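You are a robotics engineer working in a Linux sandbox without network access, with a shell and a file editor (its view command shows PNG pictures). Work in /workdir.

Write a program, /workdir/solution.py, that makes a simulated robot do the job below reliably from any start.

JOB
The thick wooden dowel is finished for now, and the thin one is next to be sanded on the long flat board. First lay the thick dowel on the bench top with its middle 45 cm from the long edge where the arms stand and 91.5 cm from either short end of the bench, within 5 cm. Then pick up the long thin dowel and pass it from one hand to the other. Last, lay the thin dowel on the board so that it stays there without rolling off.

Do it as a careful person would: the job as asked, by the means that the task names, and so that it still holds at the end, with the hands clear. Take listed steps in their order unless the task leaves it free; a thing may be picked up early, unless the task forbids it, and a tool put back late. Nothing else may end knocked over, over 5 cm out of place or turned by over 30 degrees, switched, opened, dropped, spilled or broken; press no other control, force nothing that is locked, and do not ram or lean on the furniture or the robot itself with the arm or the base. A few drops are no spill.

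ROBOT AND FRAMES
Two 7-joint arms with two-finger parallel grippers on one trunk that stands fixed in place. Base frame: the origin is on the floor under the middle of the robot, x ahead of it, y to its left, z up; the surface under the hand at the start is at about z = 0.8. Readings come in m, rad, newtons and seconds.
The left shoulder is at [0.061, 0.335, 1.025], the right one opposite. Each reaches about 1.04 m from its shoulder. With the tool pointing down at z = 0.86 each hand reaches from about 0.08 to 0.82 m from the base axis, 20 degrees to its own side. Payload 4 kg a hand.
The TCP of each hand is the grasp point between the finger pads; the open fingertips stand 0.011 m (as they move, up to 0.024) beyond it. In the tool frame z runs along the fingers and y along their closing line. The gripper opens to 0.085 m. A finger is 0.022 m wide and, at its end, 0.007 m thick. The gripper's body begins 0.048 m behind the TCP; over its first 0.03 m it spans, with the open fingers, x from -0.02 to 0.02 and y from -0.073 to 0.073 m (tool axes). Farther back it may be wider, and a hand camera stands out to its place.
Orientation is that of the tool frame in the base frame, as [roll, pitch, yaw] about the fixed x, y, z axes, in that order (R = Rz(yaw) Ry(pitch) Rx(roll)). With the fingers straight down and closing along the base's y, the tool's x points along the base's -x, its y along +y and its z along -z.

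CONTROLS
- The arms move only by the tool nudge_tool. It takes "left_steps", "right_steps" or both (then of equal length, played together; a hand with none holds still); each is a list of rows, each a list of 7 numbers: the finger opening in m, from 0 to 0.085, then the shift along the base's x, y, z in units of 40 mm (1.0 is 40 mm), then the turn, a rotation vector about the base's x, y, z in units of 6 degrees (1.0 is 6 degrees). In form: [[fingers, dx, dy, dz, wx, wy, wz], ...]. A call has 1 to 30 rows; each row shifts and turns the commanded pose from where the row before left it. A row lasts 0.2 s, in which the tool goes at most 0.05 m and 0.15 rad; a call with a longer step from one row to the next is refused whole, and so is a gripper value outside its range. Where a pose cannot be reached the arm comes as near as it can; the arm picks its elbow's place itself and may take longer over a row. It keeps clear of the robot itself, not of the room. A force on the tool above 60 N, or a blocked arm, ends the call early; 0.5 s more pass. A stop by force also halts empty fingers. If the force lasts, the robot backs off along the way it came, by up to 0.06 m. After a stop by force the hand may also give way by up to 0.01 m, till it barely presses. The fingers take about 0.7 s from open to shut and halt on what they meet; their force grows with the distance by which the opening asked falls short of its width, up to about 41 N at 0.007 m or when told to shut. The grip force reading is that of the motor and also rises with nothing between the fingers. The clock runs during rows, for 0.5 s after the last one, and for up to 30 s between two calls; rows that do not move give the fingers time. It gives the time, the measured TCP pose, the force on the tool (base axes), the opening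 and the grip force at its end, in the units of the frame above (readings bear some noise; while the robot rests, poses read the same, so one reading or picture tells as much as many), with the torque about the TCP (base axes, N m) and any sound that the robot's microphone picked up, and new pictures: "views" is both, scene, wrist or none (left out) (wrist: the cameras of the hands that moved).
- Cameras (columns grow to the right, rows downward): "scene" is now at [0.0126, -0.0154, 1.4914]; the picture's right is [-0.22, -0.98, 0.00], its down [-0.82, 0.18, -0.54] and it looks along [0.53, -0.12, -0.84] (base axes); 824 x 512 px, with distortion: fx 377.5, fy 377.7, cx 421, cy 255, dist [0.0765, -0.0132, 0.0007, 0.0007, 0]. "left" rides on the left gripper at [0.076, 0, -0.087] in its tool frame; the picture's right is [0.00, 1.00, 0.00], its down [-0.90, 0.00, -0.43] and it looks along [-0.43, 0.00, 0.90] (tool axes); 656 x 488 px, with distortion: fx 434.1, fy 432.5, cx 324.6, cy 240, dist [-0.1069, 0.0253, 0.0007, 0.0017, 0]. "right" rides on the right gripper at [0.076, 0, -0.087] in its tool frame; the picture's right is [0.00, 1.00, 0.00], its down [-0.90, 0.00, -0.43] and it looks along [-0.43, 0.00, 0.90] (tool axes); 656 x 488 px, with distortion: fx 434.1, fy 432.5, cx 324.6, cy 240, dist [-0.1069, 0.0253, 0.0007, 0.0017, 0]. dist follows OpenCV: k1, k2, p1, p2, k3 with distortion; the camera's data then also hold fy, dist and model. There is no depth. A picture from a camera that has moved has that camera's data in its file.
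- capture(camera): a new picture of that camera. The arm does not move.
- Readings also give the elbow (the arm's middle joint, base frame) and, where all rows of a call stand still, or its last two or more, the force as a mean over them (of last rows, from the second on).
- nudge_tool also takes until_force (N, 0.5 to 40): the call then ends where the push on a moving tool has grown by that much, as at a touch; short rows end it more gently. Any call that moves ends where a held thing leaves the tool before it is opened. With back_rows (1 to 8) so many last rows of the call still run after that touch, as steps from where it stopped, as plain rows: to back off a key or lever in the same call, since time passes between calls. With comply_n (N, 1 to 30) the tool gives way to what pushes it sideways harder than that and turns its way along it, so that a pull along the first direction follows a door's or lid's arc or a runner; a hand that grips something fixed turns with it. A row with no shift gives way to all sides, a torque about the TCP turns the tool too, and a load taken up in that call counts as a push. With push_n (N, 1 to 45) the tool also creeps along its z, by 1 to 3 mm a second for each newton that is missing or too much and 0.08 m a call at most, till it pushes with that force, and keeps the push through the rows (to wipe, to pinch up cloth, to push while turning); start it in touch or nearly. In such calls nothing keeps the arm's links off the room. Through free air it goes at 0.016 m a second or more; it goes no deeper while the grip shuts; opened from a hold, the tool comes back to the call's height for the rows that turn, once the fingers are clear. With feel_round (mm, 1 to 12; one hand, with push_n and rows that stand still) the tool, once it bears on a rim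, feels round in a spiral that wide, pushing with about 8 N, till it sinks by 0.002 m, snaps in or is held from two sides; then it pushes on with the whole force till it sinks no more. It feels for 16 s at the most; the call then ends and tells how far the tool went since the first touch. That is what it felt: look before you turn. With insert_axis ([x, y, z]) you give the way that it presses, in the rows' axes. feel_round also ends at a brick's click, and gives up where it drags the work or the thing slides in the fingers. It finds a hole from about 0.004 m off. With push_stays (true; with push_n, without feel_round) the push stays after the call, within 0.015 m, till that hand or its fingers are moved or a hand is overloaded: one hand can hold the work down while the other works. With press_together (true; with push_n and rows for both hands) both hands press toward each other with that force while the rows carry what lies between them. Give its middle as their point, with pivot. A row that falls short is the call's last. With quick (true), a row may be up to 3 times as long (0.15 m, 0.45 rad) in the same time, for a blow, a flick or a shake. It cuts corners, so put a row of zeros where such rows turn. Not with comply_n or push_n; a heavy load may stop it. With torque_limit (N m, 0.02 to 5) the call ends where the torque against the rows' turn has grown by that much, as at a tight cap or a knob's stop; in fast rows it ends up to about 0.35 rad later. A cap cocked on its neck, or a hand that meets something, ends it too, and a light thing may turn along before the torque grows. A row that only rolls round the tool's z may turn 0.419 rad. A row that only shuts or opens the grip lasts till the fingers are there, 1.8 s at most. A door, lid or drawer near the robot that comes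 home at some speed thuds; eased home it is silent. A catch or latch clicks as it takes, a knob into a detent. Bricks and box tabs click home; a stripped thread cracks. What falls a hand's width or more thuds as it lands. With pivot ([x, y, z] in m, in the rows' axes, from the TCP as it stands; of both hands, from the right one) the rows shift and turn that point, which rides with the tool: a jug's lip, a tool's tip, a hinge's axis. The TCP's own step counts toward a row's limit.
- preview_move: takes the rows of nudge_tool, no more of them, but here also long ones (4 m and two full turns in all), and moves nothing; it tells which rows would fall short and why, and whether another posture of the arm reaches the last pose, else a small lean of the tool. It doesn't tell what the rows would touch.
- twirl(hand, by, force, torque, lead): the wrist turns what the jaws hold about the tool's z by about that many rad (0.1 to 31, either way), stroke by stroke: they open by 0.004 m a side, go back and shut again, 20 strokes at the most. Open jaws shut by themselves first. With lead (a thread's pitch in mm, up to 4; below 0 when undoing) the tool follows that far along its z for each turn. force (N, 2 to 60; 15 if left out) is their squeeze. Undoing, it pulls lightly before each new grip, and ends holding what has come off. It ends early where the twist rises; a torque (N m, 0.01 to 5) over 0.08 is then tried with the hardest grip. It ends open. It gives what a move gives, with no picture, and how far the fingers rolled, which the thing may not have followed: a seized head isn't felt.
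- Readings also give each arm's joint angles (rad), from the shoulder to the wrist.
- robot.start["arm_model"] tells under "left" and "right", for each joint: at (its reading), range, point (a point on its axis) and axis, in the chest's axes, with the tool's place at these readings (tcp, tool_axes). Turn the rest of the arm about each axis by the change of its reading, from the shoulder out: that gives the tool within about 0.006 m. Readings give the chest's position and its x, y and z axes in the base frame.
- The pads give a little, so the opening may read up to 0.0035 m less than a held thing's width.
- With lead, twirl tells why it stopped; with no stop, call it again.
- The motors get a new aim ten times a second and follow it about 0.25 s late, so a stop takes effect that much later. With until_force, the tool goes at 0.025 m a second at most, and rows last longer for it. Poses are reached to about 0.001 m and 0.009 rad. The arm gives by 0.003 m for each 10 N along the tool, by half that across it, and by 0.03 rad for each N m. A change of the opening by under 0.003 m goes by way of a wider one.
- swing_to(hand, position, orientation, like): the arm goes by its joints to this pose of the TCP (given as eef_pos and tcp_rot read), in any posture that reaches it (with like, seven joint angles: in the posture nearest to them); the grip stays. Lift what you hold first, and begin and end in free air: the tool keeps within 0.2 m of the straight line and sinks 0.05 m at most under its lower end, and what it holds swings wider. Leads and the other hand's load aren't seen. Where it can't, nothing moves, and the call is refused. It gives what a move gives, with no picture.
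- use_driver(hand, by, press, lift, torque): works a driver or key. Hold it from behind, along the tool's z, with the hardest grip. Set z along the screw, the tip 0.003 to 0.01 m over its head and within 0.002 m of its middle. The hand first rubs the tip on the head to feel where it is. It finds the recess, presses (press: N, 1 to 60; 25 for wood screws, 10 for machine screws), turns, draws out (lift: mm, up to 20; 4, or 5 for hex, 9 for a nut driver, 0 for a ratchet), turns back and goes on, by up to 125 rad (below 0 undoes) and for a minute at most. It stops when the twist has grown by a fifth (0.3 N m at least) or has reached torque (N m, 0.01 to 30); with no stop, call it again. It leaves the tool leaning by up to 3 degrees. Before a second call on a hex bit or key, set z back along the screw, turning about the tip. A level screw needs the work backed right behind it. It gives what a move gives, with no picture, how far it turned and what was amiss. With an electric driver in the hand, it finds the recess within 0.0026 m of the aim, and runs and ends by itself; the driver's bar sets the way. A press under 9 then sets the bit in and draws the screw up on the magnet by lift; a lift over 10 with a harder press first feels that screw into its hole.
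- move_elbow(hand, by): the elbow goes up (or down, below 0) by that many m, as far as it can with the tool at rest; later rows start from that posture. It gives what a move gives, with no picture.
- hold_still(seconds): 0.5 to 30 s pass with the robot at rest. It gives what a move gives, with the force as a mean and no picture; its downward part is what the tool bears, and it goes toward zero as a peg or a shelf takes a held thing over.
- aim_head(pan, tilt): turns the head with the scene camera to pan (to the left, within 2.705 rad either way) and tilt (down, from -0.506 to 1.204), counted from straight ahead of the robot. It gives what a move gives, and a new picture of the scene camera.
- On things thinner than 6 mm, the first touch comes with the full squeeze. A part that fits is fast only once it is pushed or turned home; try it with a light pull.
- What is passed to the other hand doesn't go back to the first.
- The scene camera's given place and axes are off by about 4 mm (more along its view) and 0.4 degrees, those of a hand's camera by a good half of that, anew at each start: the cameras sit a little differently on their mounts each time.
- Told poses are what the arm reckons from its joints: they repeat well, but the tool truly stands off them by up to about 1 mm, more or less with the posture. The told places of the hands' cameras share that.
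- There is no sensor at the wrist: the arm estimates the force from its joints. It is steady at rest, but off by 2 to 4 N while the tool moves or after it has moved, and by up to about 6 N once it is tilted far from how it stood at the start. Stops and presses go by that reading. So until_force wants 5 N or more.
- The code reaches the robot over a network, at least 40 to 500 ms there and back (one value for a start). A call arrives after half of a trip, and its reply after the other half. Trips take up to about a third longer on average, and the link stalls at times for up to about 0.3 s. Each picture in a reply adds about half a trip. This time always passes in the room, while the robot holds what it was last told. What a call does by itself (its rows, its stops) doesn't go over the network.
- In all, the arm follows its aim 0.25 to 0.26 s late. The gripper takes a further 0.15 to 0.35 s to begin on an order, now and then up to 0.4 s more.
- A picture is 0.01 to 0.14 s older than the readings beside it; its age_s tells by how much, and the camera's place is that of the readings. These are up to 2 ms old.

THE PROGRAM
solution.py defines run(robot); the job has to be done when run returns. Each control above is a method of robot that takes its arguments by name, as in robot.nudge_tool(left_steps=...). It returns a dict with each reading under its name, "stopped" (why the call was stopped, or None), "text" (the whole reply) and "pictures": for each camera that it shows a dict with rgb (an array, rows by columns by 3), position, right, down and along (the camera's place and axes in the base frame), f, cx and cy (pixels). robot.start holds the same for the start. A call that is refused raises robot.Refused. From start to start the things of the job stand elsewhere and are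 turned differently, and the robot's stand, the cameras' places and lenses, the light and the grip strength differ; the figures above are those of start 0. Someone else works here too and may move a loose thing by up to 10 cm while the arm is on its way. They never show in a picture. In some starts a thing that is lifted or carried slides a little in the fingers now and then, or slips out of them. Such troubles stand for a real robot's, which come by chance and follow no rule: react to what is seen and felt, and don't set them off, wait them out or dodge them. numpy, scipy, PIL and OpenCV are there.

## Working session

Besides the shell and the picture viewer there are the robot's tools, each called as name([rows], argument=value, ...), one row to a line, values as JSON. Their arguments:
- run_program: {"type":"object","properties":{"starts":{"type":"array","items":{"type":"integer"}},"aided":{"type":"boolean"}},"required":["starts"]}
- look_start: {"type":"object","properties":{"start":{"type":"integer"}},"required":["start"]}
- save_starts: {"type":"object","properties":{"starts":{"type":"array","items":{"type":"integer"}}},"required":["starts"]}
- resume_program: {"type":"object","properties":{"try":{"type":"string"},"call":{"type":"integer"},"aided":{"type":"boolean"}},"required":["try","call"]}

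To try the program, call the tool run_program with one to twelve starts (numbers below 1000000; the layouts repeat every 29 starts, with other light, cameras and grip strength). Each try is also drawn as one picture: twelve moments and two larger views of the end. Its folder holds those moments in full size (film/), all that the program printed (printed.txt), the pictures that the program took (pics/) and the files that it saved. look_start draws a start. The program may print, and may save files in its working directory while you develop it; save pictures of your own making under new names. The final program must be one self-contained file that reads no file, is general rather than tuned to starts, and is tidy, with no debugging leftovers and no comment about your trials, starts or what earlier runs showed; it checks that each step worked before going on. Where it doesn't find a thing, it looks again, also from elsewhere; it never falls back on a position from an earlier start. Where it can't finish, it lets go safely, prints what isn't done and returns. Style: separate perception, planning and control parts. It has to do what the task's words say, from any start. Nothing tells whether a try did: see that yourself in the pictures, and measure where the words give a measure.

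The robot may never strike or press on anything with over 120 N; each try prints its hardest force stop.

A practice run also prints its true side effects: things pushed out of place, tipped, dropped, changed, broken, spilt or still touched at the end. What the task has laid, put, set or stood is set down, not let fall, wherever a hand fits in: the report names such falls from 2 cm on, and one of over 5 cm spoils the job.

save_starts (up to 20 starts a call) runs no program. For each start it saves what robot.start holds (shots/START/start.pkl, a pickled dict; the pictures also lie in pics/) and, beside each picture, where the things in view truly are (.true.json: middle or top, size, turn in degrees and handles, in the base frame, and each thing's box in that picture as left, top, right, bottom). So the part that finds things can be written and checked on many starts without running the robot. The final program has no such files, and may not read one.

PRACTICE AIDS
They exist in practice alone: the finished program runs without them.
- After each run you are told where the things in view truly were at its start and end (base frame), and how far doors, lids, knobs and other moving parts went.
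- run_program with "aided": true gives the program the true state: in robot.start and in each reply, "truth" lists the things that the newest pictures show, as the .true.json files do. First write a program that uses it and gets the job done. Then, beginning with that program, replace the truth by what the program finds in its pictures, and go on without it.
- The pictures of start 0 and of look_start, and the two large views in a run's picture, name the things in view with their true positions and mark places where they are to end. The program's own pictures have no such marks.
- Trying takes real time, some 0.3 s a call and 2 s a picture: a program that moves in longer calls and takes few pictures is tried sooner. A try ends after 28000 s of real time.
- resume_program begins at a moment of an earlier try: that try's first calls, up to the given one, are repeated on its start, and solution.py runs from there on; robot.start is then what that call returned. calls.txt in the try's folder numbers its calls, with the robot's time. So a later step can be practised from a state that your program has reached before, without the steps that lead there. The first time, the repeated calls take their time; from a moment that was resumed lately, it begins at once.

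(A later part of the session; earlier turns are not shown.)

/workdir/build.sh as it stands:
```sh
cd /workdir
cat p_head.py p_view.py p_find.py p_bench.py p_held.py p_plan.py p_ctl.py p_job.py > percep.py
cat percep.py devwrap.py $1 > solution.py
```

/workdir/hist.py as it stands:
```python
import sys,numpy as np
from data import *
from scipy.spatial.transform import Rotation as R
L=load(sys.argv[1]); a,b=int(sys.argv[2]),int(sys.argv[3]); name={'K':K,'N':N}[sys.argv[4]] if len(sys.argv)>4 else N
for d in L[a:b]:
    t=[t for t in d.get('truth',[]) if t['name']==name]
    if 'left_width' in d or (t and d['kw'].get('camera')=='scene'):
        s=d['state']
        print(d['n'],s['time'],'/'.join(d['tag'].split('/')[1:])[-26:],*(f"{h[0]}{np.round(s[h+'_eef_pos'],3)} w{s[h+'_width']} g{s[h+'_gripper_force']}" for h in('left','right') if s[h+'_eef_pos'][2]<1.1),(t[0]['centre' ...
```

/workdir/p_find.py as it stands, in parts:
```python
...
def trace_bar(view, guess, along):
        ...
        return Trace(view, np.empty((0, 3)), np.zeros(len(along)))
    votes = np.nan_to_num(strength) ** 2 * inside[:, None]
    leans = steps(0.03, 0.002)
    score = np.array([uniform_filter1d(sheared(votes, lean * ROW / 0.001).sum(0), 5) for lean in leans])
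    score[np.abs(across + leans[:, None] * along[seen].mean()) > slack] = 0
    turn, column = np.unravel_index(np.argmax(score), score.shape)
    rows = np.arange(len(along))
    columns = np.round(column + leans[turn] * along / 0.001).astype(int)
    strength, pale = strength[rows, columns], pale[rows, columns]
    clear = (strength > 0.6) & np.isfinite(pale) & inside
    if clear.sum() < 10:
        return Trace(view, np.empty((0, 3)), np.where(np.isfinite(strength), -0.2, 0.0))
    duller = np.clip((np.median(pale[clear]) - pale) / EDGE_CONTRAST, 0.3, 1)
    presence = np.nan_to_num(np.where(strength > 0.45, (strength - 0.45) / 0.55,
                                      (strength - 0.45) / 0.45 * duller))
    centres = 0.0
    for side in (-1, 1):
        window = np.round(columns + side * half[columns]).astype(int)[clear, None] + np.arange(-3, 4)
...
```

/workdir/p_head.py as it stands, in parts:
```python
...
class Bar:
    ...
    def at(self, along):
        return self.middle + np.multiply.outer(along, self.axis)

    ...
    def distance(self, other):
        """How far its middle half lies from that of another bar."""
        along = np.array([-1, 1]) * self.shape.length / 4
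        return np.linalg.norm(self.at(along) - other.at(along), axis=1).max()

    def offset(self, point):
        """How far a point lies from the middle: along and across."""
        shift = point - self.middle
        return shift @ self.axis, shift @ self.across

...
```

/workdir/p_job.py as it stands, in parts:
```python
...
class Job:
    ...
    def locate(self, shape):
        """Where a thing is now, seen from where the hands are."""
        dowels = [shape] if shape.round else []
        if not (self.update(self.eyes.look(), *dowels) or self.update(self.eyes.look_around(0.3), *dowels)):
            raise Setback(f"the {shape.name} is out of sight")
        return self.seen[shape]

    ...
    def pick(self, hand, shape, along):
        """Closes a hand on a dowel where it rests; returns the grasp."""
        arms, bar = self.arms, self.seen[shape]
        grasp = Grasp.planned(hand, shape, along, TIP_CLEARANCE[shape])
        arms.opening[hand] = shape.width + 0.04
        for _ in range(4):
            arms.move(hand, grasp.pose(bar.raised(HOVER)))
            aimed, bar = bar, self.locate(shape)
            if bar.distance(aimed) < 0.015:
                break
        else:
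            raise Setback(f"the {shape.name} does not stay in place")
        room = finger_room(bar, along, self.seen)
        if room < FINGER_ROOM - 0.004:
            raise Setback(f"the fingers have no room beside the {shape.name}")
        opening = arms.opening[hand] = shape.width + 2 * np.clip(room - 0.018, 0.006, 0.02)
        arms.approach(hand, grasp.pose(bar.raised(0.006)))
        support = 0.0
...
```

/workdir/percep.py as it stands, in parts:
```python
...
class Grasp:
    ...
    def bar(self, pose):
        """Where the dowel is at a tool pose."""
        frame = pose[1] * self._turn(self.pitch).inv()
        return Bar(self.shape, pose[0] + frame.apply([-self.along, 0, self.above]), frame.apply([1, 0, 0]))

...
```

View /workdir/v/a.png

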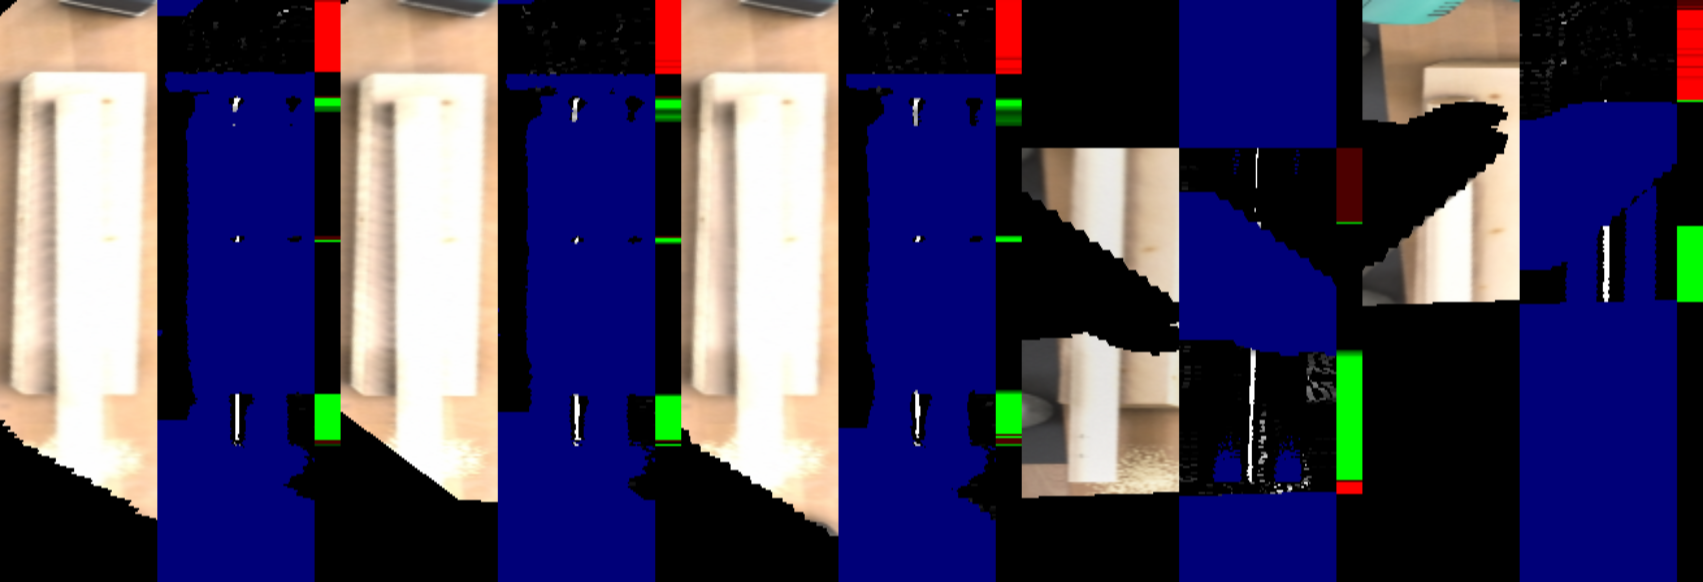

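```bash
cd /workdir && python - <<'E'
def sub(f,a,b):
    s=open(f).read(); assert s.count(a)==1,(f,a,s.count(a)); open(f,'w').write(s.replace(a,b))
sub('p_find.py','''    strength, pale = strength[rows, columns], pale[rows, columns]
''','''    strength = np.max([strength[rows, columns + aside] for aside in range(-2, 3)], axis=0)
    pale = pale[rows, columns]
''')
E
sh build.sh; export OMP_NUM_THREADS=1; python ev4.py runs/009_start3 runs/009_start5 runs/009_start15 runs/009_start1; python ev4.py first=1 gs=1.35 gh=1.25 runs/00[6-9]_*;  python ev4.py first=1 runs/00[6-9]_*
```

```text
009_start3 18 review/survey/look_around/view thick [0.37, -0.06, -2.7, 0.0, 1.78]
009_start3 61 nce/review/survey/look_around/view thick [0.37, -0.18, -2.96, 0.0, 1.8]
009_start3 111 review/survey/look_around/view thick [0.36, -0.22, -0.47, 0.0, 0.99]
009_start3 153 review/survey/look_around/view thick [0.36, -0.19, -2.67, 0.0, 1.72]
backer board top 88 share pct0,5,50 [0.64 0.71 0.99] abs err 50 [2.  2.  0.  0.2] 95 [6.  4.5 0.  0.9] max [8.  5.  0.  1.1]
thick four-spot dowel 42 share pct0,5,50 [0.36 0.37 0.89] abs err 50 [4.  1.1 0.  0.5] 95 [9.9 4.1 0.  1.7] max [16.   4.1  0.   1.8]
thin dowel 51 share pct0,5,50 [0.83 0.88 1.  ] abs err 50 [3.8 1.  0.  0.3] 95 [7.2 3.1 0.  0.7] max [12.   4.7  0.   0.9]
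76 s
008_start59 9 review/survey/look_around/view thick [-1, 0, 0, 0, 0]
008_start59 9 review/survey/look_around/view thin  [1.0, 3.8, 7.34, 0.0, 0.38]
009_start3 9 review/survey/look_around/view thick [0.38, 6.03, -2.52, 0.0, 0.53]
backer board top 25 share pct0,5,50 [0.87 0.96 1.  ] abs err 50 [2.1 1.2 0.  0.2] 95 [6.1 3.5 0.  0.6] max [6.2 3.9 0.  0.7]
thick four-spot dowel 25 share pct0,5,50 [-1.    0.4   0.81] abs err 50 [4.  1.6 0.  0.5] 95 [11.3  3.3  0.   0.9] max [14.1  5.1  0.   1. ]
thin dowel 25 share pct0,5,50 [0.88 0.97 0.99] abs err 50 [4.3 1.2 0.  0.3] 95 [8.2 6.2 0.  0.7] max [8.7 7.3 0.  0.8]
51 s
backer board top 25 share pct0,5,50 [0.98 0.98 1.  ] abs err 50 [2.1 1.1 0.  0.2] 95 [6.1 3.5 0.  0.6] max [6.2 3.9 0.  0.6]
thick four-spot dowel 25 share pct0,5,50 [0.56 0.97 0.99] abs err 50 [5.3 1.4 0.  0.6] 95 [9.2 3.5 0.  0.9] max [10.1  4.7  0.   0.9]
thin dowel 25 share pct0,5,50 [0.97 0.97 0.99] abs err 50 [4.  1.  0.  0.2] 95 [9.3 3.1 0.  0.5] max [9.8 4.9 0.  0.7]
61 s
```

```bash
cd /workdir && python - <<'E'
def sub(f,a,b):
    s=open(f).read(); assert s.count(a)==1,(f,a,s.count(a)); open(f,'w').write(s.replace(a,b))
sub('p_job.py','''        aimed, bar = bar, self.locate(shape)
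        if bar.distance(aimed) > 0.02 or support > 0.006:
''','''        aimed, bar = bar, self.locate(shape)
        if bar.distance(aimed) > 0.04 or abs(bar.offset(aimed.at(along))[1]) > opening / 2 or support > 0.006:
''')
E
sh build.sh && python -c "import solution"
```

```text
(no output)
```

run_program(starts=[259,271,257,228,264,251,286,269,211,283], aided=true)

```text
start 259: the program ran to its end; ended at 190 s after 89 calls; force stops 0; side effects: none; picture: runs/015_start259/film.png
truly, at the start (base frame, m): thick four-spot dowel middle [0.216, 0.028, 0.854], turned 92.0 degrees; bench top top [0.44, -0.005, 0.8], turned 90.0 degrees; thin dowel middle [0.466, -0.12, 0.808], turned 94.0 degrees; backer board top top [0.231, -0.082, 0.838], turned 93.0 degrees; drill speed switch middle [0.307, -0.622, 1.028], slid to 0.0 (shut 0.0, open 0.014); cordless drill middle [0.299, -0.608, 0.936], turned -62.0 degrees; backer board middle [0.231, -0.082, 0.819], turned 93.0 degrees; pencil middle [0.365, 0.45, 0.804], turned 114.0 degrees; spare bar clamp middle [0.613, -0.688, 0.811], turned -80.0 degrees; spare bar clamp release lever middle [0.546, -0.624, 0.81], turned to -0.0 degrees (shut 0.0, open 22.0); battery pack middle [0.298, -0.606, 0.823], turned -62.0 degrees
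truly, at the end (base frame, m): thick four-spot dowel middle [0.593, -0.008, 0.816], turned 89.0 degrees; bench top top [0.44, -0.005, 0.8], turned 90.0 degrees; thin dowel middle [0.229, -0.051, 0.846], turned 93.0 degrees; backer board top top [0.231, -0.082, 0.838], turned 93.0 degrees; drill speed switch middle [0.307, -0.622, 1.028], slid to 0.0 (shut 0.0, open 0.014); cordless drill middle [0.299, -0.608, 0.936], turned -62.0 degrees; drill chuck middle [0.356, -0.715, 0.996], turned to 0.0 degrees (shut 0.0, open 360.0); coarse sanding block middle [0.47, 0.54, 0.816], turned 102.0 degrees; pencil middle [0.365, 0.45, 0.804], turned 114.0 degrees; battery pack middle [0.298, -0.606, 0.823], turned -62.0 degrees; fine sanding block middle [0.6, 0.58, 0.816], turned 82.0 degrees; tape measure middle [0.24, 0.57, 0.833], turned 110.0 degrees
truly, parts that move: drill speed switch slides from 0 (shut) to 14 (open) mm: 0 at the start, 0 to 0 on the way, 0 at the end; spare bar clamp release lever turns from 0 (shut) to 22 (open) degrees: -0 at the start, -0 to -0 on the way, -0 at the end; drill chuck turns from 0 (shut) to 360 (open) degrees: 0 at the start, 0 to 0 on the way, 0 at the end
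The job is done.

start 271: the program ran to its end; ended at 330 s after 187 calls; force stops 0; side effects: none; picture: runs/015_start271/film.png
truly, at the start (base frame, m): thick four-spot dowel middle [0.266, 0.078, 0.854], turned 92.0 degrees; bench top top [0.49, 0.045, 0.8], turned 90.0 degrees; thin dowel middle [0.469, -0.11, 0.808], turned 87.0 degrees; backer board top top [0.281, -0.032, 0.838], turned 93.0 degrees; backer board middle [0.281, -0.032, 0.819], turned 93.0 degrees; drill speed switch middle [0.357, -0.572, 1.028], slid to 0.0 (shut 0.0, open 0.014); cordless drill middle [0.349, -0.558, 0.936], turned -62.0 degrees; battery pack middle [0.348, -0.556, 0.823], turned -62.0 degrees; spare bar clamp middle [0.663, -0.638, 0.811], turned -80.0 degrees; spare bar clamp release lever middle [0.596, -0.574, 0.81], turned to -0.0 degrees (shut 0.0, open 22.0); drill chuck middle [0.406, -0.665, 0.996], turned to 0.0 degrees (shut 0.0, open 360.0); pencil middle [0.415, 0.5, 0.804], turned 114.0 degrees
truly, at the end (base frame, m): thick four-spot dowel middle [0.646, 0.043, 0.816], turned 90.0 degrees; bench top top [0.49, 0.045, 0.8], turned 90.0 degrees; thin dowel middle [0.277, -0.022, 0.846], turned 93.0 degrees; backer board top top [0.278, -0.032, 0.838], turned 94.0 degrees; drill speed switch middle [0.357, -0.572, 1.028], slid to 0.0 (shut 0.0, open 0.014); cordless drill middle [0.349, -0.558, 0.936], turned -62.0 degrees; drill chuck middle [0.406, -0.665, 0.996], turned to 0.0 degrees (shut 0.0, open 360.0); pencil middle [0.415, 0.5, 0.804], turned 114.0 degrees; battery pack middle [0.348, -0.556, 0.823], turned -62.0 degrees; coarse sanding block middle [0.52, 0.59, 0.816], turned 102.0 degrees; tape measure middle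 [0.29, 0.62, 0.833], turned 110.0 degrees; spare bar clamp release lever middle [0.596, -0.574, 0.81], turned to -0.0 degrees (shut 0.0, open 22.0)
truly, parts that move: drill speed switch slides from 0 (shut) to 14 (open) mm: 0 at the start, 0 to 0 on the way, 0 at the end; spare bar clamp release lever turns from 0 (shut) to 22 (open) degrees: -0 at the start, -0 to -0 on the way, -0 at the end; drill chuck turns from 0 (shut) to 360 (open) degrees: 0 at the start, 0 to 0 on the way, 0 at the end; drill direction switch slides from -6 (shut) to 6 (open) mm: 6 at the start, 6 to 6 on the way, 6 at the end
Setback: the left hand does not hold the thick dowel
Setback: the thick dowel is not between the fingers
Setback: the left hand met something on its way (stopped in row 17 (left hand): the force on the tool changed 
Setback: the left hand met something on its way (stopped in row 17 (left hand): the force on the tool changed 
Setback: the left hand met something on its way (stopped in row 17 (left hand): the force on the tool changed 
Setback: the left hand does not hold the thick dowel
The job is done.

start 257: the program ran to its end; ended at 212 s after 113 calls; force stops 0; side effects: none; picture: runs/015_start257/film.png
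truly, at the start (base frame, m): thick four-spot dowel middle [0.316, 0.028, 0.854], turned 92.0 degrees; bench top top [0.54, -0.005, 0.8], turned 90.0 degrees; thin dowel middle [0.59, -0.155, 0.808], turned -95.0 degrees; backer board top top [0.331, -0.082, 0.838], turned 93.0 degrees; backer board middle [0.331, -0.082, 0.819], turned 93.0 degrees; spare bar clamp release lever middle [0.646, -0.624, 0.81], turned to -0.0 degrees (shut 0.0, open 22.0); spare bar clamp middle [0.713, -0.688, 0.811], turned -80.0 degrees; drill chuck middle [0.456, -0.715, 0.996], turned to 0.0 degrees (shut 0.0, open 360.0); spare bar clamp trigger middle [0.619, -0.659, 0.811], turned to -0.0 degrees (shut 0.0, open 24.0); pencil middle [0.465, 0.45, 0.804], turned 114.0 degrees; spare bar clamp sliding jaw middle [0.666, -0.671, 0.811], slid to 0.035 (shut 0.0, open 0.155)
truly, at the end (base frame, m): thick four-spot dowel middle [0.704, -0.001, 0.816], turned 90.0 degrees; bench top top [0.54, -0.005, 0.8], turned 90.0 degrees; thin dowel middle [0.332, -0.056, 0.846], turned -87.0 degrees; backer board top top [0.331, -0.082, 0.838], turned 93.0 degrees; drill speed switch middle [0.407, -0.622, 1.028], slid to 0.0 (shut 0.0, open 0.014); cordless drill middle [0.399, -0.608, 0.936], turned -62.0 degrees; drill chuck middle [0.456, -0.715, 0.996], turned to 0.0 degrees (shut 0.0, open 360.0); pencil middle [0.465, 0.45, 0.804], turned 114.0 degrees; tape measure middle [0.34, 0.57, 0.833], turned 110.0 degrees; coarse sanding block middle [0.57, 0.54, 0.816], turned 102.0 degrees; battery pack middle [0.398, -0.606, 0.823], turned -62.0 degrees
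truly, parts that move: spare bar clamp release lever turns from 0 (shut) to 22 (open) degrees: -0 at the start, -0 to -0 on the way, -0 at the end; drill chuck turns from 0 (shut) to 360 (open) degrees: 0 at the start, 0 to 0 on the way, 0 at the end; spare bar clamp trigger turns from 0 (shut) to 24 (open) degrees: -0 at the start, -0 to -0 on the way, -0 at the end; spare bar clamp sliding jaw slides from 0 (shut) to 155 (open) mm: 35 at the start, 35 to 35 on the way, 35 at the end; drill speed switch slides from 0 (shut) to 14 (open) mm: 0 at the start, 0 to 0 on the way, 0 at the end
Setback: the right hand does not hold the thin dowel
The job is done.

start 228: the program ran to its end; ended at 181 s after 90 calls; force stops 0; side effects: none; picture: runs/015_start228/film.png
truly, at the start (base frame, m): thick four-spot dowel middle [0.316, 0.028, 0.854], turned 92.0 degrees; bench top top [0.54, -0.005, 0.8], turned 90.0 degrees; thin dowel middle [0.59, -0.155, 0.808], turned -95.0 degrees; backer board top top [0.331, -0.082, 0.838], turned 93.0 degrees; cordless drill middle [0.399, -0.608, 0.936], turned -62.0 degrees; drill speed switch middle [0.407, -0.622, 1.028], slid to 0.0 (shut 0.0, open 0.014); battery pack middle [0.398, -0.606, 0.823], turned -62.0 degrees; backer board middle [0.331, -0.082, 0.819], turned 93.0 degrees; drill chuck middle [0.456, -0.715, 0.996], turned to 0.0 degrees (shut 0.0, open 360.0); spare bar clamp release lever middle [0.646, -0.624, 0.81], turned to -0.0 degrees (shut 0.0, open 22.0); spare bar clamp middle [0.713, -0.688, 0.811], turned -80.0 degrees; spare bar clamp trigger middle [0.619, -0.659, 0.811], turned to -0.0 degrees (shut 0.0, open 24.0); spare bar clamp sliding jaw middle [0.666, -0.671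, 0.811], slid to 0.035 (shut 0.0, open 0.155)
truly, at the end (base frame, m): thick four-spot dowel middle [0.692, 0.003, 0.816], turned 90.0 degrees; bench top top [0.54, -0.005, 0.8], turned 90.0 degrees; thin dowel middle [0.327, -0.046, 0.846], turned -87.0 degrees; backer board top top [0.331, -0.082, 0.838], turned 93.0 degrees; drill speed switch middle [0.407, -0.622, 1.028], slid to 0.0 (shut 0.0, open 0.014); cordless drill middle [0.399, -0.608, 0.936], turned -62.0 degrees; drill chuck middle [0.456, -0.715, 0.996], turned to 0.0 degrees (shut 0.0, open 360.0); pencil middle [0.465, 0.45, 0.804], turned 114.0 degrees; tape measure middle [0.34, 0.57, 0.833], turned 110.0 degrees; battery pack middle [0.398, -0.606, 0.823], turned -62.0 degrees; coarse sanding block middle [0.57, 0.54, 0.816], turned 102.0 degrees
truly, parts that move: drill speed switch slides from 0 (shut) to 14 (open) mm: 0 at the start, 0 to 0 on the way, 0 at the end; drill chuck turns from 0 (shut) to 360 (open) degrees: 0 at the start, 0 to 0 on the way, 0 at the end; spare bar clamp release lever turns from 0 (shut) to 22 (open) degrees: -0 at the start, -0 to -0 on the way, -0 at the end; spare bar clamp trigger turns from 0 (shut) to 24 (open) degrees: -0 at the start, -0 to -0 on the way, -0 at the end; spare bar clamp sliding jaw slides from 0 (shut) to 155 (open) mm: 35 at the start, 35 to 35 on the way, 35 at the end
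The job is done.

start 264: the program ran to its end; ended at 158 s after 90 calls; force stops 0; side effects: none; picture: runs/015_start264/film.png
truly, at the start (base frame, m): thick four-spot dowel middle [0.216, 0.128, 0.854], turned 92.0 degrees; bench top top [0.44, 0.095, 0.8], turned 90.0 degrees; thin dowel middle [0.45, -0.005, 0.808], turned 85.0 degrees; backer board top top [0.231, 0.018, 0.838], turned 93.0 degrees; backer board middle [0.231, 0.018, 0.819], turned 93.0 degrees; pencil middle [0.365, 0.55, 0.804], turned 114.0 degrees; drill speed switch middle [0.307, -0.522, 1.028], slid to 0.0 (shut 0.0, open 0.014); cordless drill middle [0.299, -0.508, 0.936], turned -62.0 degrees
truly, at the end (base frame, m): thick four-spot dowel middle [0.598, 0.093, 0.816], turned 90.0 degrees; bench top top [0.44, 0.095, 0.8], turned 90.0 degrees; thin dowel middle [0.23, 0.049, 0.846], turned 93.0 degrees; backer board top top [0.231, 0.018, 0.838], turned 93.0 degrees; drill speed switch middle [0.307, -0.522, 1.028], slid to 0.0 (shut 0.0, open 0.014); drill direction switch middle [0.301, -0.5, 0.962], slid to 0.006 (shut -0.006, open 0.006); drill chuck middle [0.356, -0.615, 0.996], turned to 0.0 degrees (shut 0.0, open 360.0); cordless drill middle [0.299, -0.508, 0.936], turned -62.0 degrees; battery pack middle [0.298, -0.506, 0.823], turned -62.0 degrees; spare bar clamp release lever middle [0.545, -0.525, 0.81], turned to -0.0 degrees (shut 0.0, open 22.0); spare bar clamp trigger middle [0.518, -0.559, 0.811], turned to -0.0 degrees (shut 0.0, open 24.0); pencil middle [0.365, 0.55, 0.804], turned 114.0 degrees; spare bar clamp middle [0.613, -0.588, 0.811], turned -80.0 degrees; spare bar clamp sliding jaw middle [0.566, -0.572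, 0.811], slid to 0.035 (shut 0.0, open 0.155); coarse sanding block middle [0.47, 0.64, 0.816], turned 102.0 degrees
truly, parts that move: drill speed switch slides from 0 (shut) to 14 (open) mm: 0 at the start, 0 to 0 on the way, 0 at the end; drill chuck turns from 0 (shut) to 360 (open) degrees: 0 at the start, 0 to 0 on the way, 0 at the end; spare bar clamp release lever turns from 0 (shut) to 22 (open) degrees: -0 at the start, -0 to -0 on the way, -0 at the end; spare bar clamp trigger turns from 0 (shut) to 24 (open) degrees: -0 at the start, -0 to -0 on the way, -0 at the end; spare bar clamp sliding jaw slides from 0 (shut) to 155 (open) mm: 35 at the start, 35 to 35 on the way, 35 at the end; drill direction switch slides from -6 (shut) to 6 (open) mm: 6 at the start, 6 to 6 on the way, 6 at the end
The job is done.

start 251: the program ran to its end; ended at 168 s after 90 calls; force stops 0; side effects: none; picture: runs/015_start251/film.png
truly, at the start (base frame, m): thick four-spot dowel middle [0.316, 0.078, 0.854], turned 92.0 degrees; bench top top [0.54, 0.045, 0.8], turned 90.0 degrees; thin dowel middle [0.558, -0.104, 0.808], turned 96.0 degrees; backer board top top [0.331, -0.032, 0.838], turned 93.0 degrees; wood chip middle [0.385, -0.058, 0.801], turned 100.0 degrees; cordless drill middle [0.399, -0.558, 0.936], turned -62.0 degrees; drill speed switch middle [0.407, -0.572, 1.028], slid to 0.0 (shut 0.0, open 0.014); backer board middle [0.331, -0.032, 0.819], turned 93.0 degrees; battery pack middle [0.398, -0.556, 0.823], turned -62.0 degrees; pencil middle [0.465, 0.5, 0.804], turned 114.0 degrees; drill chuck middle [0.456, -0.665, 0.996], turned to 0.0 degrees (shut 0.0, open 360.0); spare bar clamp release lever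 middle [0.646, -0.574, 0.81], turned to -0.0 degrees (shut 0.0, open 22.0); spare bar clamp middle [0.713, -0.638, 0.811], turned -80.0 degrees; spare bar clamp trigger middle [0.619, -0.609, 0.811], turned to -0.0 degrees (shut 0.0, open 24.0)
truly, at the end (base frame, m): thick four-spot dowel middle [0.702, 0.058, 0.816], turned 90.0 degrees; bench top top [0.54, 0.045, 0.8], turned 90.0 degrees; thin dowel middle [0.33, 0.001, 0.846], turned 93.0 degrees; backer board top top [0.331, -0.032, 0.838], turned 93.0 degrees; drill speed switch middle [0.407, -0.572, 1.028], slid to 0.0 (shut 0.0, open 0.014); cordless drill middle [0.399, -0.558, 0.936], turned -62.0 degrees; drill chuck middle [0.456, -0.665, 0.996], turned to 0.0 degrees (shut 0.0, open 360.0); battery pack middle [0.398, -0.556, 0.823], turned -62.0 degrees; pencil middle [0.465, 0.5, 0.804], turned 114.0 degrees; tape measure middle [0.34, 0.62, 0.833], turned 110.0 degrees; coarse sanding block middle [0.57, 0.59, 0.816], turned 102.0 degrees
truly, parts that move: drill speed switch slides from 0 (shut) to 14 (open) mm: 0 at the start, 0 to 0 on the way, 0 at the end; drill chuck turns from 0 (shut) to 360 (open) degrees: 0 at the start, 0 to 0 on the way, 0 at the end; spare bar clamp release lever turns from 0 (shut) to 22 (open) degrees: -0 at the start, -0 to -0 on the way, -0 at the end; spare bar clamp trigger turns from 0 (shut) to 24 (open) degrees: -0 at the start, -0 to -0 on the way, -0 at the end
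The job is done.

start 286: the program ran to its end; ended at 169 s after 98 calls; force stops 0; side effects: none; picture: runs/015_start286/film.png
truly, at the start (base frame, m): thick four-spot dowel middle [0.316, 0.028, 0.854], turned 92.0 degrees; bench top top [0.54, -0.005, 0.8], turned 90.0 degrees; thin dowel middle [0.59, -0.155, 0.808], turned -95.0 degrees; backer board top top [0.331, -0.082, 0.838], turned 93.0 degrees; wood chip middle [0.385, -0.108, 0.801], turned 100.0 degrees; backer board middle [0.331, -0.082, 0.819], turned 93.0 degrees; cordless drill middle [0.399, -0.608, 0.936], turned -62.0 degrees; drill speed switch middle [0.407, -0.622, 1.028], slid to 0.0 (shut 0.0, open 0.014); pencil middle [0.465, 0.45, 0.804], turned 114.0 degrees; battery pack middle [0.398, -0.606, 0.823], turned -62.0 degrees
truly, at the end (base frame, m): thick four-spot dowel middle [0.694, 0.0, 0.816], turned 90.0 degrees; bench top top [0.54, -0.005, 0.8], turned 90.0 degrees; thin dowel middle [0.333, -0.069, 0.846], turned -87.0 degrees; backer board top top [0.331, -0.082, 0.838], turned 93.0 degrees; drill speed switch middle [0.407, -0.622, 1.028], slid to 0.0 (shut 0.0, open 0.014); cordless drill middle [0.399, -0.608, 0.936], turned -62.0 degrees; drill chuck middle [0.456, -0.715, 0.996], turned to 0.0 degrees (shut 0.0, open 360.0); pencil middle [0.465, 0.45, 0.804], turned 114.0 degrees; tape measure middle [0.34, 0.57, 0.833], turned 110.0 degrees; coarse sanding block middle [0.57, 0.54, 0.816], turned 102.0 degrees; battery pack middle [0.398, -0.606, 0.823], turned -62.0 degrees
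truly, parts that move: drill speed switch slides from 0 (shut) to 14 (open) mm: 0 at the start, 0 to 0 on the way, 0 at the end; drill chuck turns from 0 (shut) to 360 (open) degrees: 0 at the start, 0 to 0 on the way, 0 at the end; spare bar clamp release lever turns from 0 (shut) to 22 (open) degrees: -0 at the start, -0 to -0 on the way, -0 at the end; spare bar clamp trigger turns from 0 (shut) to 24 (open) degrees: -0 at the start, -0 to -0 on the way, -0 at the end
The job is done.

start 269: the program ran to its end; ended at 186 s after 90 calls; force stops 0; side effects: none; picture: runs/015_start269/film.png
truly, at the start (base frame, m): thick four-spot dowel middle [0.316, 0.028, 0.854], turned 92.0 degrees; bench top top [0.54, -0.005, 0.8], turned 90.0 degrees; thin dowel middle [0.527, -0.163, 0.808], turned 95.0 degrees; backer board top top [0.331, -0.082, 0.838], turned 93.0 degrees; drill speed switch middle [0.407, -0.622, 1.028], slid to 0.0 (shut 0.0, open 0.014); cordless drill middle [0.399, -0.608, 0.936], turned -62.0 degrees; backer board middle [0.331, -0.082, 0.819], turned 93.0 degrees; battery pack middle [0.398, -0.606, 0.823], turned -62.0 degrees; drill chuck middle [0.456, -0.715, 0.996], turned to 0.0 degrees (shut 0.0, open 360.0)
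truly, at the end (base frame, m): thick four-spot dowel middle [0.703, 0.003, 0.816], turned 90.0 degrees; bench top top [0.54, -0.005, 0.8], turned 90.0 degrees; thin dowel middle [0.334, -0.057, 0.846], turned 93.0 degrees; backer board top top [0.331, -0.082, 0.838], turned 93.0 degrees; drill speed switch middle [0.407, -0.622, 1.028], slid to 0.0 (shut 0.0, open 0.014); cordless drill middle [0.399, -0.608, 0.936], turned -62.0 degrees; drill chuck middle [0.456, -0.715, 0.996], turned to 0.0 degrees (shut 0.0, open 360.0); pencil middle [0.465, 0.45, 0.804], turned 114.0 degrees; tape measure middle [0.34, 0.57, 0.833], turned 110.0 degrees; coarse sanding block middle [0.57, 0.54, 0.816], turned 102.0 degrees; battery pack middle [0.398, -0.606, 0.823], turned -62.0 degrees
truly, parts that move: drill speed switch slides from 0 (shut) to 14 (open) mm: 0 at the start, 0 to 0 on the way, 0 at the end; drill chuck turns from 0 (shut) to 360 (open) degrees: 0 at the start, 0 to 0 on the way, 0 at the end; spare bar clamp release lever turns from 0 (shut) to 22 (open) degrees: -0 at the start, -0 to -0 on the way, -0 at the end; spare bar clamp trigger turns from 0 (shut) to 24 (open) degrees: -0 at the start, -0 to -0 on the way, -0 at the end
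The job is done.

start 211: the program ran to its end; ended at 155 s after 90 calls; force stops 0; side effects: none; picture: runs/015_start211/film.png
truly, at the start (base frame, m): thick four-spot dowel middle [0.316, 0.028, 0.854], turned 92.0 degrees; bench top top [0.54, -0.005, 0.8], turned 90.0 degrees; thin dowel middle [0.527, -0.163, 0.808], turned 95.0 degrees; backer board top top [0.331, -0.082, 0.838], turned 93.0 degrees; cordless drill middle [0.399, -0.608, 0.936], turned -62.0 degrees; battery pack middle [0.398, -0.606, 0.823], turned -62.0 degrees; backer board middle [0.331, -0.082, 0.819], turned 93.0 degrees; spare bar clamp release lever middle [0.645, -0.625, 0.81], turned to -0.0 degrees (shut 0.0, open 22.0); spare bar clamp middle [0.713, -0.688, 0.811], turned -80.0 degrees; spare bar clamp trigger middle [0.618, -0.659, 0.811], turned to -0.0 degrees (shut 0.0, open 24.0); spare bar clamp sliding jaw middle [0.666, -0.672, 0.811], slid to 0.035 (shut 0.0, open 0.155)
truly, at the end (base frame, m): thick four-spot dowel middle [0.702, -0.011, 0.816], turned 90.0 degrees; bench top top [0.54, -0.005, 0.8], turned 90.0 degrees; thin dowel middle [0.33, -0.062, 0.846], turned 93.0 degrees; backer board top top [0.331, -0.082, 0.838], turned 93.0 degrees; drill speed switch middle [0.407, -0.622, 1.028], slid to 0.0 (shut 0.0, open 0.014); cordless drill middle [0.399, -0.608, 0.936], turned -62.0 degrees; drill chuck middle [0.456, -0.715, 0.996], turned to 0.0 degrees (shut 0.0, open 360.0); pencil middle [0.465, 0.45, 0.804], turned 114.0 degrees; tape measure middle [0.34, 0.57, 0.833], turned 110.0 degrees; coarse sanding block middle [0.57, 0.54, 0.816], turned 102.0 degrees; battery pack middle [0.398, -0.606, 0.823], turned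 -62.0 degrees
truly, parts that move: spare bar clamp release lever turns from 0 (shut) to 22 (open) degrees: -0 at the start, -0 to -0 on the way, -0 at the end; spare bar clamp trigger turns from 0 (shut) to 24 (open) degrees: -0 at the start, -0 to -0 on the way, -0 at the end; spare bar clamp sliding jaw slides from 0 (shut) to 155 (open) mm: 35 at the start, 35 to 35 on the way, 35 at the end; drill speed switch slides from 0 (shut) to 14 (open) mm: 0 at the start, 0 to 0 on the way, 0 at the end; drill chuck turns from 0 (shut) to 360 (open) degrees: 0 at the start, 0 to 0 on the way, 0 at the end
The job is done.

start 283: the program ran to its end; ended at 222 s after 115 calls; force stops 0; side effects: none; picture: runs/015_start283/film.png
truly, at the start (base frame, m): thick four-spot dowel middle [0.266, 0.078, 0.854], turned 92.0 degrees; bench top top [0.49, 0.045, 0.8], turned 90.0 degrees; thin dowel middle [0.479, -0.065, 0.808], turned -83.0 degrees; backer board top top [0.281, -0.032, 0.838], turned 93.0 degrees; backer board middle [0.281, -0.032, 0.819], turned 93.0 degrees; pencil middle [0.415, 0.5, 0.804], turned 114.0 degrees; coarse sanding block middle [0.52, 0.59, 0.816], turned 102.0 degrees; cordless drill middle [0.349, -0.558, 0.936], turned -62.0 degrees; drill speed switch middle [0.357, -0.572, 1.028], slid to 0.0 (shut 0.0, open 0.014)
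truly, at the end (base frame, m): thick four-spot dowel middle [0.647, 0.04, 0.816], turned 90.0 degrees; bench top top [0.49, 0.045, 0.8], turned 90.0 degrees; thin dowel middle [0.279, -0.024, 0.846], turned -87.0 degrees; backer board top top [0.281, -0.032, 0.838], turned 93.0 degrees; drill speed switch middle [0.357, -0.572, 1.028], slid to 0.0 (shut 0.0, open 0.014); cordless drill middle [0.349, -0.558, 0.936], turned -62.0 degrees; drill chuck middle [0.406, -0.665, 0.996], turned to 0.0 degrees (shut 0.0, open 360.0); pencil middle [0.415, 0.5, 0.804], turned 114.0 degrees; battery pack middle [0.348, -0.556, 0.823], turned -62.0 degrees; coarse sanding block middle [0.52, 0.59, 0.816], turned 102.0 degrees; tape measure middle [0.29, 0.62, 0.833], turned 110.0 degrees; spare bar clamp release lever middle [0.595, -0.575, 0.81], turned to -0.0 degrees (shut 0.0, open 22.0)
truly, parts that move: drill speed switch slides from 0 (shut) to 14 (open) mm: 0 at the start, 0 to 0 on the way, 0 at the end; drill chuck turns from 0 (shut) to 360 (open) degrees: 0 at the start, 0 to 0 on the way, 0 at the end; spare bar clamp release lever turns from 0 (shut) to 22 (open) degrees: -0 at the start, -0 to -0 on the way, -0 at the end
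Setback: the left hand met something on its way (stopped in row 10 (left hand): the force on the tool changed 
The job is done.
```

```bash
cd /workdir && python rep.py runs/015_* | sed 's/advance\///g; s/| \[[0-9]*\] support -\?0.000[0-9]//g' | cut -c1-1100; python hist.py runs/015_start271 18 42 K | cut -c1-200
```

```text
== runs/015_start211 grip 30.3 t 154.8 min elbow z 1.1489 1.352 q7 -2.709 -2.838
   worst {'board': [6.5, 6.4, 0.0, -1.4], 'thick dowel': [4.3, 3.0, 0.0, 0.6], 'thin dowel': [-3.3, 2.5, 0.0, 0.4]}
   [15] support 0.0007 | [18] found board [0.3375, -0.0833, 0.819, 91.61, 0.0] err [-1.6  6.4  0.  -1.4] lay_thick/pick/locate/look/view  | [55] level G(right al-55.1 ab17.1 p0.27) | [63] level G(left al69.0 ab16.9 p-0.38) | [90] The job is done.
== runs/015_start228 grip 33.2 t 179.5 min elbow z 1.146 1.328 q7 -2.712 -2.084
   worst {'board': [6.2, -3.5, 0.0, -0.1], 'thick dowel': [8.0, -1.9, 0.0, 0.2], 'thin dowel': [17.2, -2.3, 0.0, -0.3]}
   [15] support -0.0006 | [25] found thin dowel [0.5909, -0.1378, 0.808, 84.72, 0.0] err [17.2 -0.6  0.  -0.3] lay_thick/look/view  | [55] level G(right al-59.0 ab20.0 p0.01) | [63] level G(left al65.1 ab18.1 p-0.39) | [90] The job is done.
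== runs/015_start251 grip 24.4 t 167.2 min elbow z 1.1859 1.3289 q7 -2.595 -2.103
   worst {'board': [4.0, 1.3, 0.0, 0.2], 'thick dowel': [4.5, 3.1, 0.0, 0.5], 'thin dowel': [13.8, 2.2, 0.0, -0.5]}
   [15] support 0.0003  | [55] level G(right al-57.0 ab17.7 p-0.14) | [63] level G(left al65.0 ab15.4 p0.04) | [90] The job is done.
== runs/015_start257 grip 35.3 t 210.5 min elbow z 1.1519 1.323 q7 -2.686 -2.869
   worst {'board': [11.9, 3.1, 0.0, 0.3], 'thick dowel': [13.5, 4.7, 0.0, -1.1], 'thin dowel': [8.1, 4.2, 0.0, -0.7]}
   [15] support 0.0003  | [53] Setback: the right hand does not hold the thin dowel  | [78] level G(right al-56.9 ab18.0 p-0.41) | [86] level G(left al65.2 ab17.3 p-0.09) | [113] The job is done.
   stop 54 review/survey/park/rise stopped in row 1 (right hand): the held thing left the tool; the commanded pose is now the measured one
== runs/015_start259 grip 23.3 t 188.4 min elbow z 1.26 1.371 q7 -2.894 -2.175
   worst {'board': [-8.0, 5.0, 0.0, -0.8], 'thick dowel': [8.1, 3.2, 0.0, 0.7], 'thin dowel': [1.8, 2.9, 0.0, -1.1]}
   [15] support 0.0004  | [54] level G(right al-62.9 ab16.8 p-0.22) | [62] level G(left al61.1 ab17.6 p-0.23) | [89] The job is done.
== runs/015_start264 grip 36.8 t 157.9 min elbow z 1.2911 1.3559 q7 -2.806 -2.44
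   worst {'board': [6.1, -3.5, 0.0, 0.3], 'thick dowel': [12.5, -10.2, 0.0, 0.4], 'thin dowel': [8.8, -4.0, 0.0, 0.5]}
   [15] support 0.0000  | [55] level G(right al-59.1 ab18.5 p0.18) | [63] level G(left al63.0 ab16.7 p-0.03) | [83] found thick dowel [0.5878, 0.1037, 0.816, 90.05, 0.0] err [ 10.7 -10.2   0.    0. ] review/survey/look_around/view | [90] The job is done.
== runs/015_start269 grip 28.3 t 184.4 min elbow z 1.1468 1.3498 q7 -2.717 -2.044
   worst {'board': [11.9, 3.8, 0.0, 0.5], 'thick dowel': [15.7, -4.1, 0.0, 1.2], 'thin dowel': [17.0, 5.2, 0.0, -0.5]}
   [9] found thick dowel [0.3166, 0.0437, 0.854, 92.73, 0.0] err [15.7  1.1  0.   0.7] review/survey/look_around/view | [15] support 0.0021 | [25] found thin dowel [0.5307, -0.1456, 0.808, 94.54, 0.0] err [17.   5.2  0.  -0.5] lay_thick/look/view  | [55] level G(right al-65.0 ab20.1 p0.12) | [63] level G(left al55.0 ab15.3 p-0.15) | [90] The job is done.
== runs/015_start271 grip 29.3 t 329.4 min elbow z 1.2419 1.3702 q7 -2.773 -2.267
   worst {'board': [5.9, -6.1, 0.0, 1.5], 'thick dowel': [6.3, 1.6, 0.0, 0.9], 'thin dowel': [4.1, 1.8, 0.0, 0.7]}
   [15] support 0.0001 | [22] Setback: the left hand does not hold the thick dowel | [36] support 0.0094 | [39] Setback: the thick dowel is not between the fingers | [52] Setback: the left hand met something on its way (stopped in row 17 (left hand): the force on the tool changed by as much as was asked; the commanded pose now lies on the row's line, as far along as the tool got) | [65] Setback: the left hand met something on its way (stopped in row 17 (left hand): the force on the tool changed by as much as was asked; the commanded pose now lies on the row's line, as far along as the tool got) | [77] found board [0.2737, -0.0282, 0.819, 94.43, 0.0] err [ 4.1 -6.1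  0.   1.4] lay_thick/pick/locate/look/view | [78] Setback: the left hand met something on its way (stopped in row 17 (left hand): the force on the tool changed by as much as was asked; the commanded pose now lies on the row's line, as far along as the tool got) | [90] found board [0.2737, -0.0281, 0.819, 94.43, 0.0] err [ 4.2 -6.1  0.   1.4] lay_thick/pick/locate/look/view | [92] support 0.0052 | [98] Setback: the left hand
   stop 22 lay_thick/carry/move stopped in row 14 (left hand): the held thing left the tool; the commanded pose is now the measured one
   stop 99 review/survey/park/rise stopped in row 1 (left hand): the held thing left the tool; the commanded pose is now the measured one
== runs/015_start283 grip 26.3 t 221.1 min elbow z 1.2339 1.3561 q7 -2.779 -2.145
   worst {'board': [6.2, -3.9, 0.0, 0.3], 'thick dowel': [3.3, -1.8, 0.0, 0.5], 'thin dowel': [3.2, -1.3, 0.0, 0.6]}
   [15] support 0.0000 | [26] Setback: the left hand met something on its way (stopped in row 10 (left hand): the force on the tool changed by as much as was asked; the commanded pose now lies on the row's line, as far along as the tool got)   | [80] level G(right al-63.1 ab18.8 p0.28) | [88] level G(left al56.8 ab18.1 p0.44) | [115] The job is done.
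   stop 27 review/survey/park/rise stopped in row 1 (left hand): the held thing left the tool; the commanded pose is now the measured one
== runs/015_start286 grip 42.4 t 167.8 min elbow z 1.1521 1.3262 q7 -2.667 -2.032
   worst {'board': [5.8, 16.3, 0.0, 1.0], 'thick dowel': [16.7, 31.1, 0.0, -0.9], 'thin dowel': [11.5, 3.1, 0.0, 0.9]}
   [9] found thick dowel [0.3465, 0.0458, 0.854, 91.06, 0.0] err [16.7 31.1  0.  -0.9] review/survey/look_around/view  | [46] found board [0.3471, -0.0771, 0.819, 92.91, 0.0] err [ 4.1 16.3  0.  -0.1] pass_thin/pick/locate/look/view  | [51] found board [0.3471, -0.0791, 0.819, 92.91, 0.0] err [ 2.1 16.2  0.  -0.1] pass_thin/pick/locate/look/view | [59] level G(right al-57.0 ab17.9 p0.04) | [67] level G(left al60.9 ab16.6 p0.39) | [98] The job is done.
19 50.5 lay_thick/pick/move l[0.265 0.085 0.866] w0.0725 g0.1 ([0.266, 0.078, 0.854], 92.0, 0)
20 52.3 lay_thick/pick/grip l[0.265 0.085 0.866] w0.0316 g28.6 ([0.265, 0.078, 0.854], 92.0, 4)
21 53.5 lay_thick/lift/carry/move l[0.265 0.085 0.889] w0.0316 g28.7 ([0.265, 0.078, 0.878], 92.0, 5)
22 56.8 lay_thick/carry/move l[0.447 0.067 0.89 ] w0.0 g16.2 ([0.365, 0.067, 0.816], 92.0, 17)
23 58.6 survey/park/rise l[0.446 0.066 0.95 ] w0.0 g16.6 ([0.365, 0.067, 0.816], 92.0, 17)
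24 61.1 survey/park ([0.365, 0.067, 0.816], 92.0, 17)
25 63.8 survey/park ([0.365, 0.067, 0.816], 92.0, 17)
26 65.2 survey/look_around ([0.365, 0.067, 0.816], 92.0, 17)
27 66.9 survey/look_around ([0.365, 0.067, 0.816], 92.0, 17)
28 68.4 survey/look_around ([0.365, 0.067, 0.816], 92.0, 17)
31 75.3 lay_thick/pick/move l[0.364 0.071 0.918] w0.0725 g0.0 ([0.365, 0.067, 0.816], 92.0, 17)
32 75.3 hick/pick/locate/look/view l[0.364 0.071 0.918] w0.0725 g0.0 ([0.365, 0.067, 0.816], 92.0, 17)
35 80.8 lay_thick/pick/approach l[0.365 0.071 0.833] w0.0641 g0.1 ([0.365, 0.067, 0.816], 92.0, 17)
36 82.4 lay_thick/pick/feel_down l[0.365 0.071 0.827] w0.0641 g0.1 ([0.365, 0.067, 0.816], 92.0, 17)
37 82.4 hick/pick/locate/look/view l[0.365 0.071 0.827] w0.0641 g0.1 ([0.365, 0.067, 0.816], 92.0, 17)
40 86.8 survey/park/rise l[0.364 0.071 0.951] w0.0644 g0.1 ([0.365, 0.067, 0.816], 92.0, 17)
41 89.5 survey/park ([0.365, 0.067, 0.816], 92.0, 17)
```

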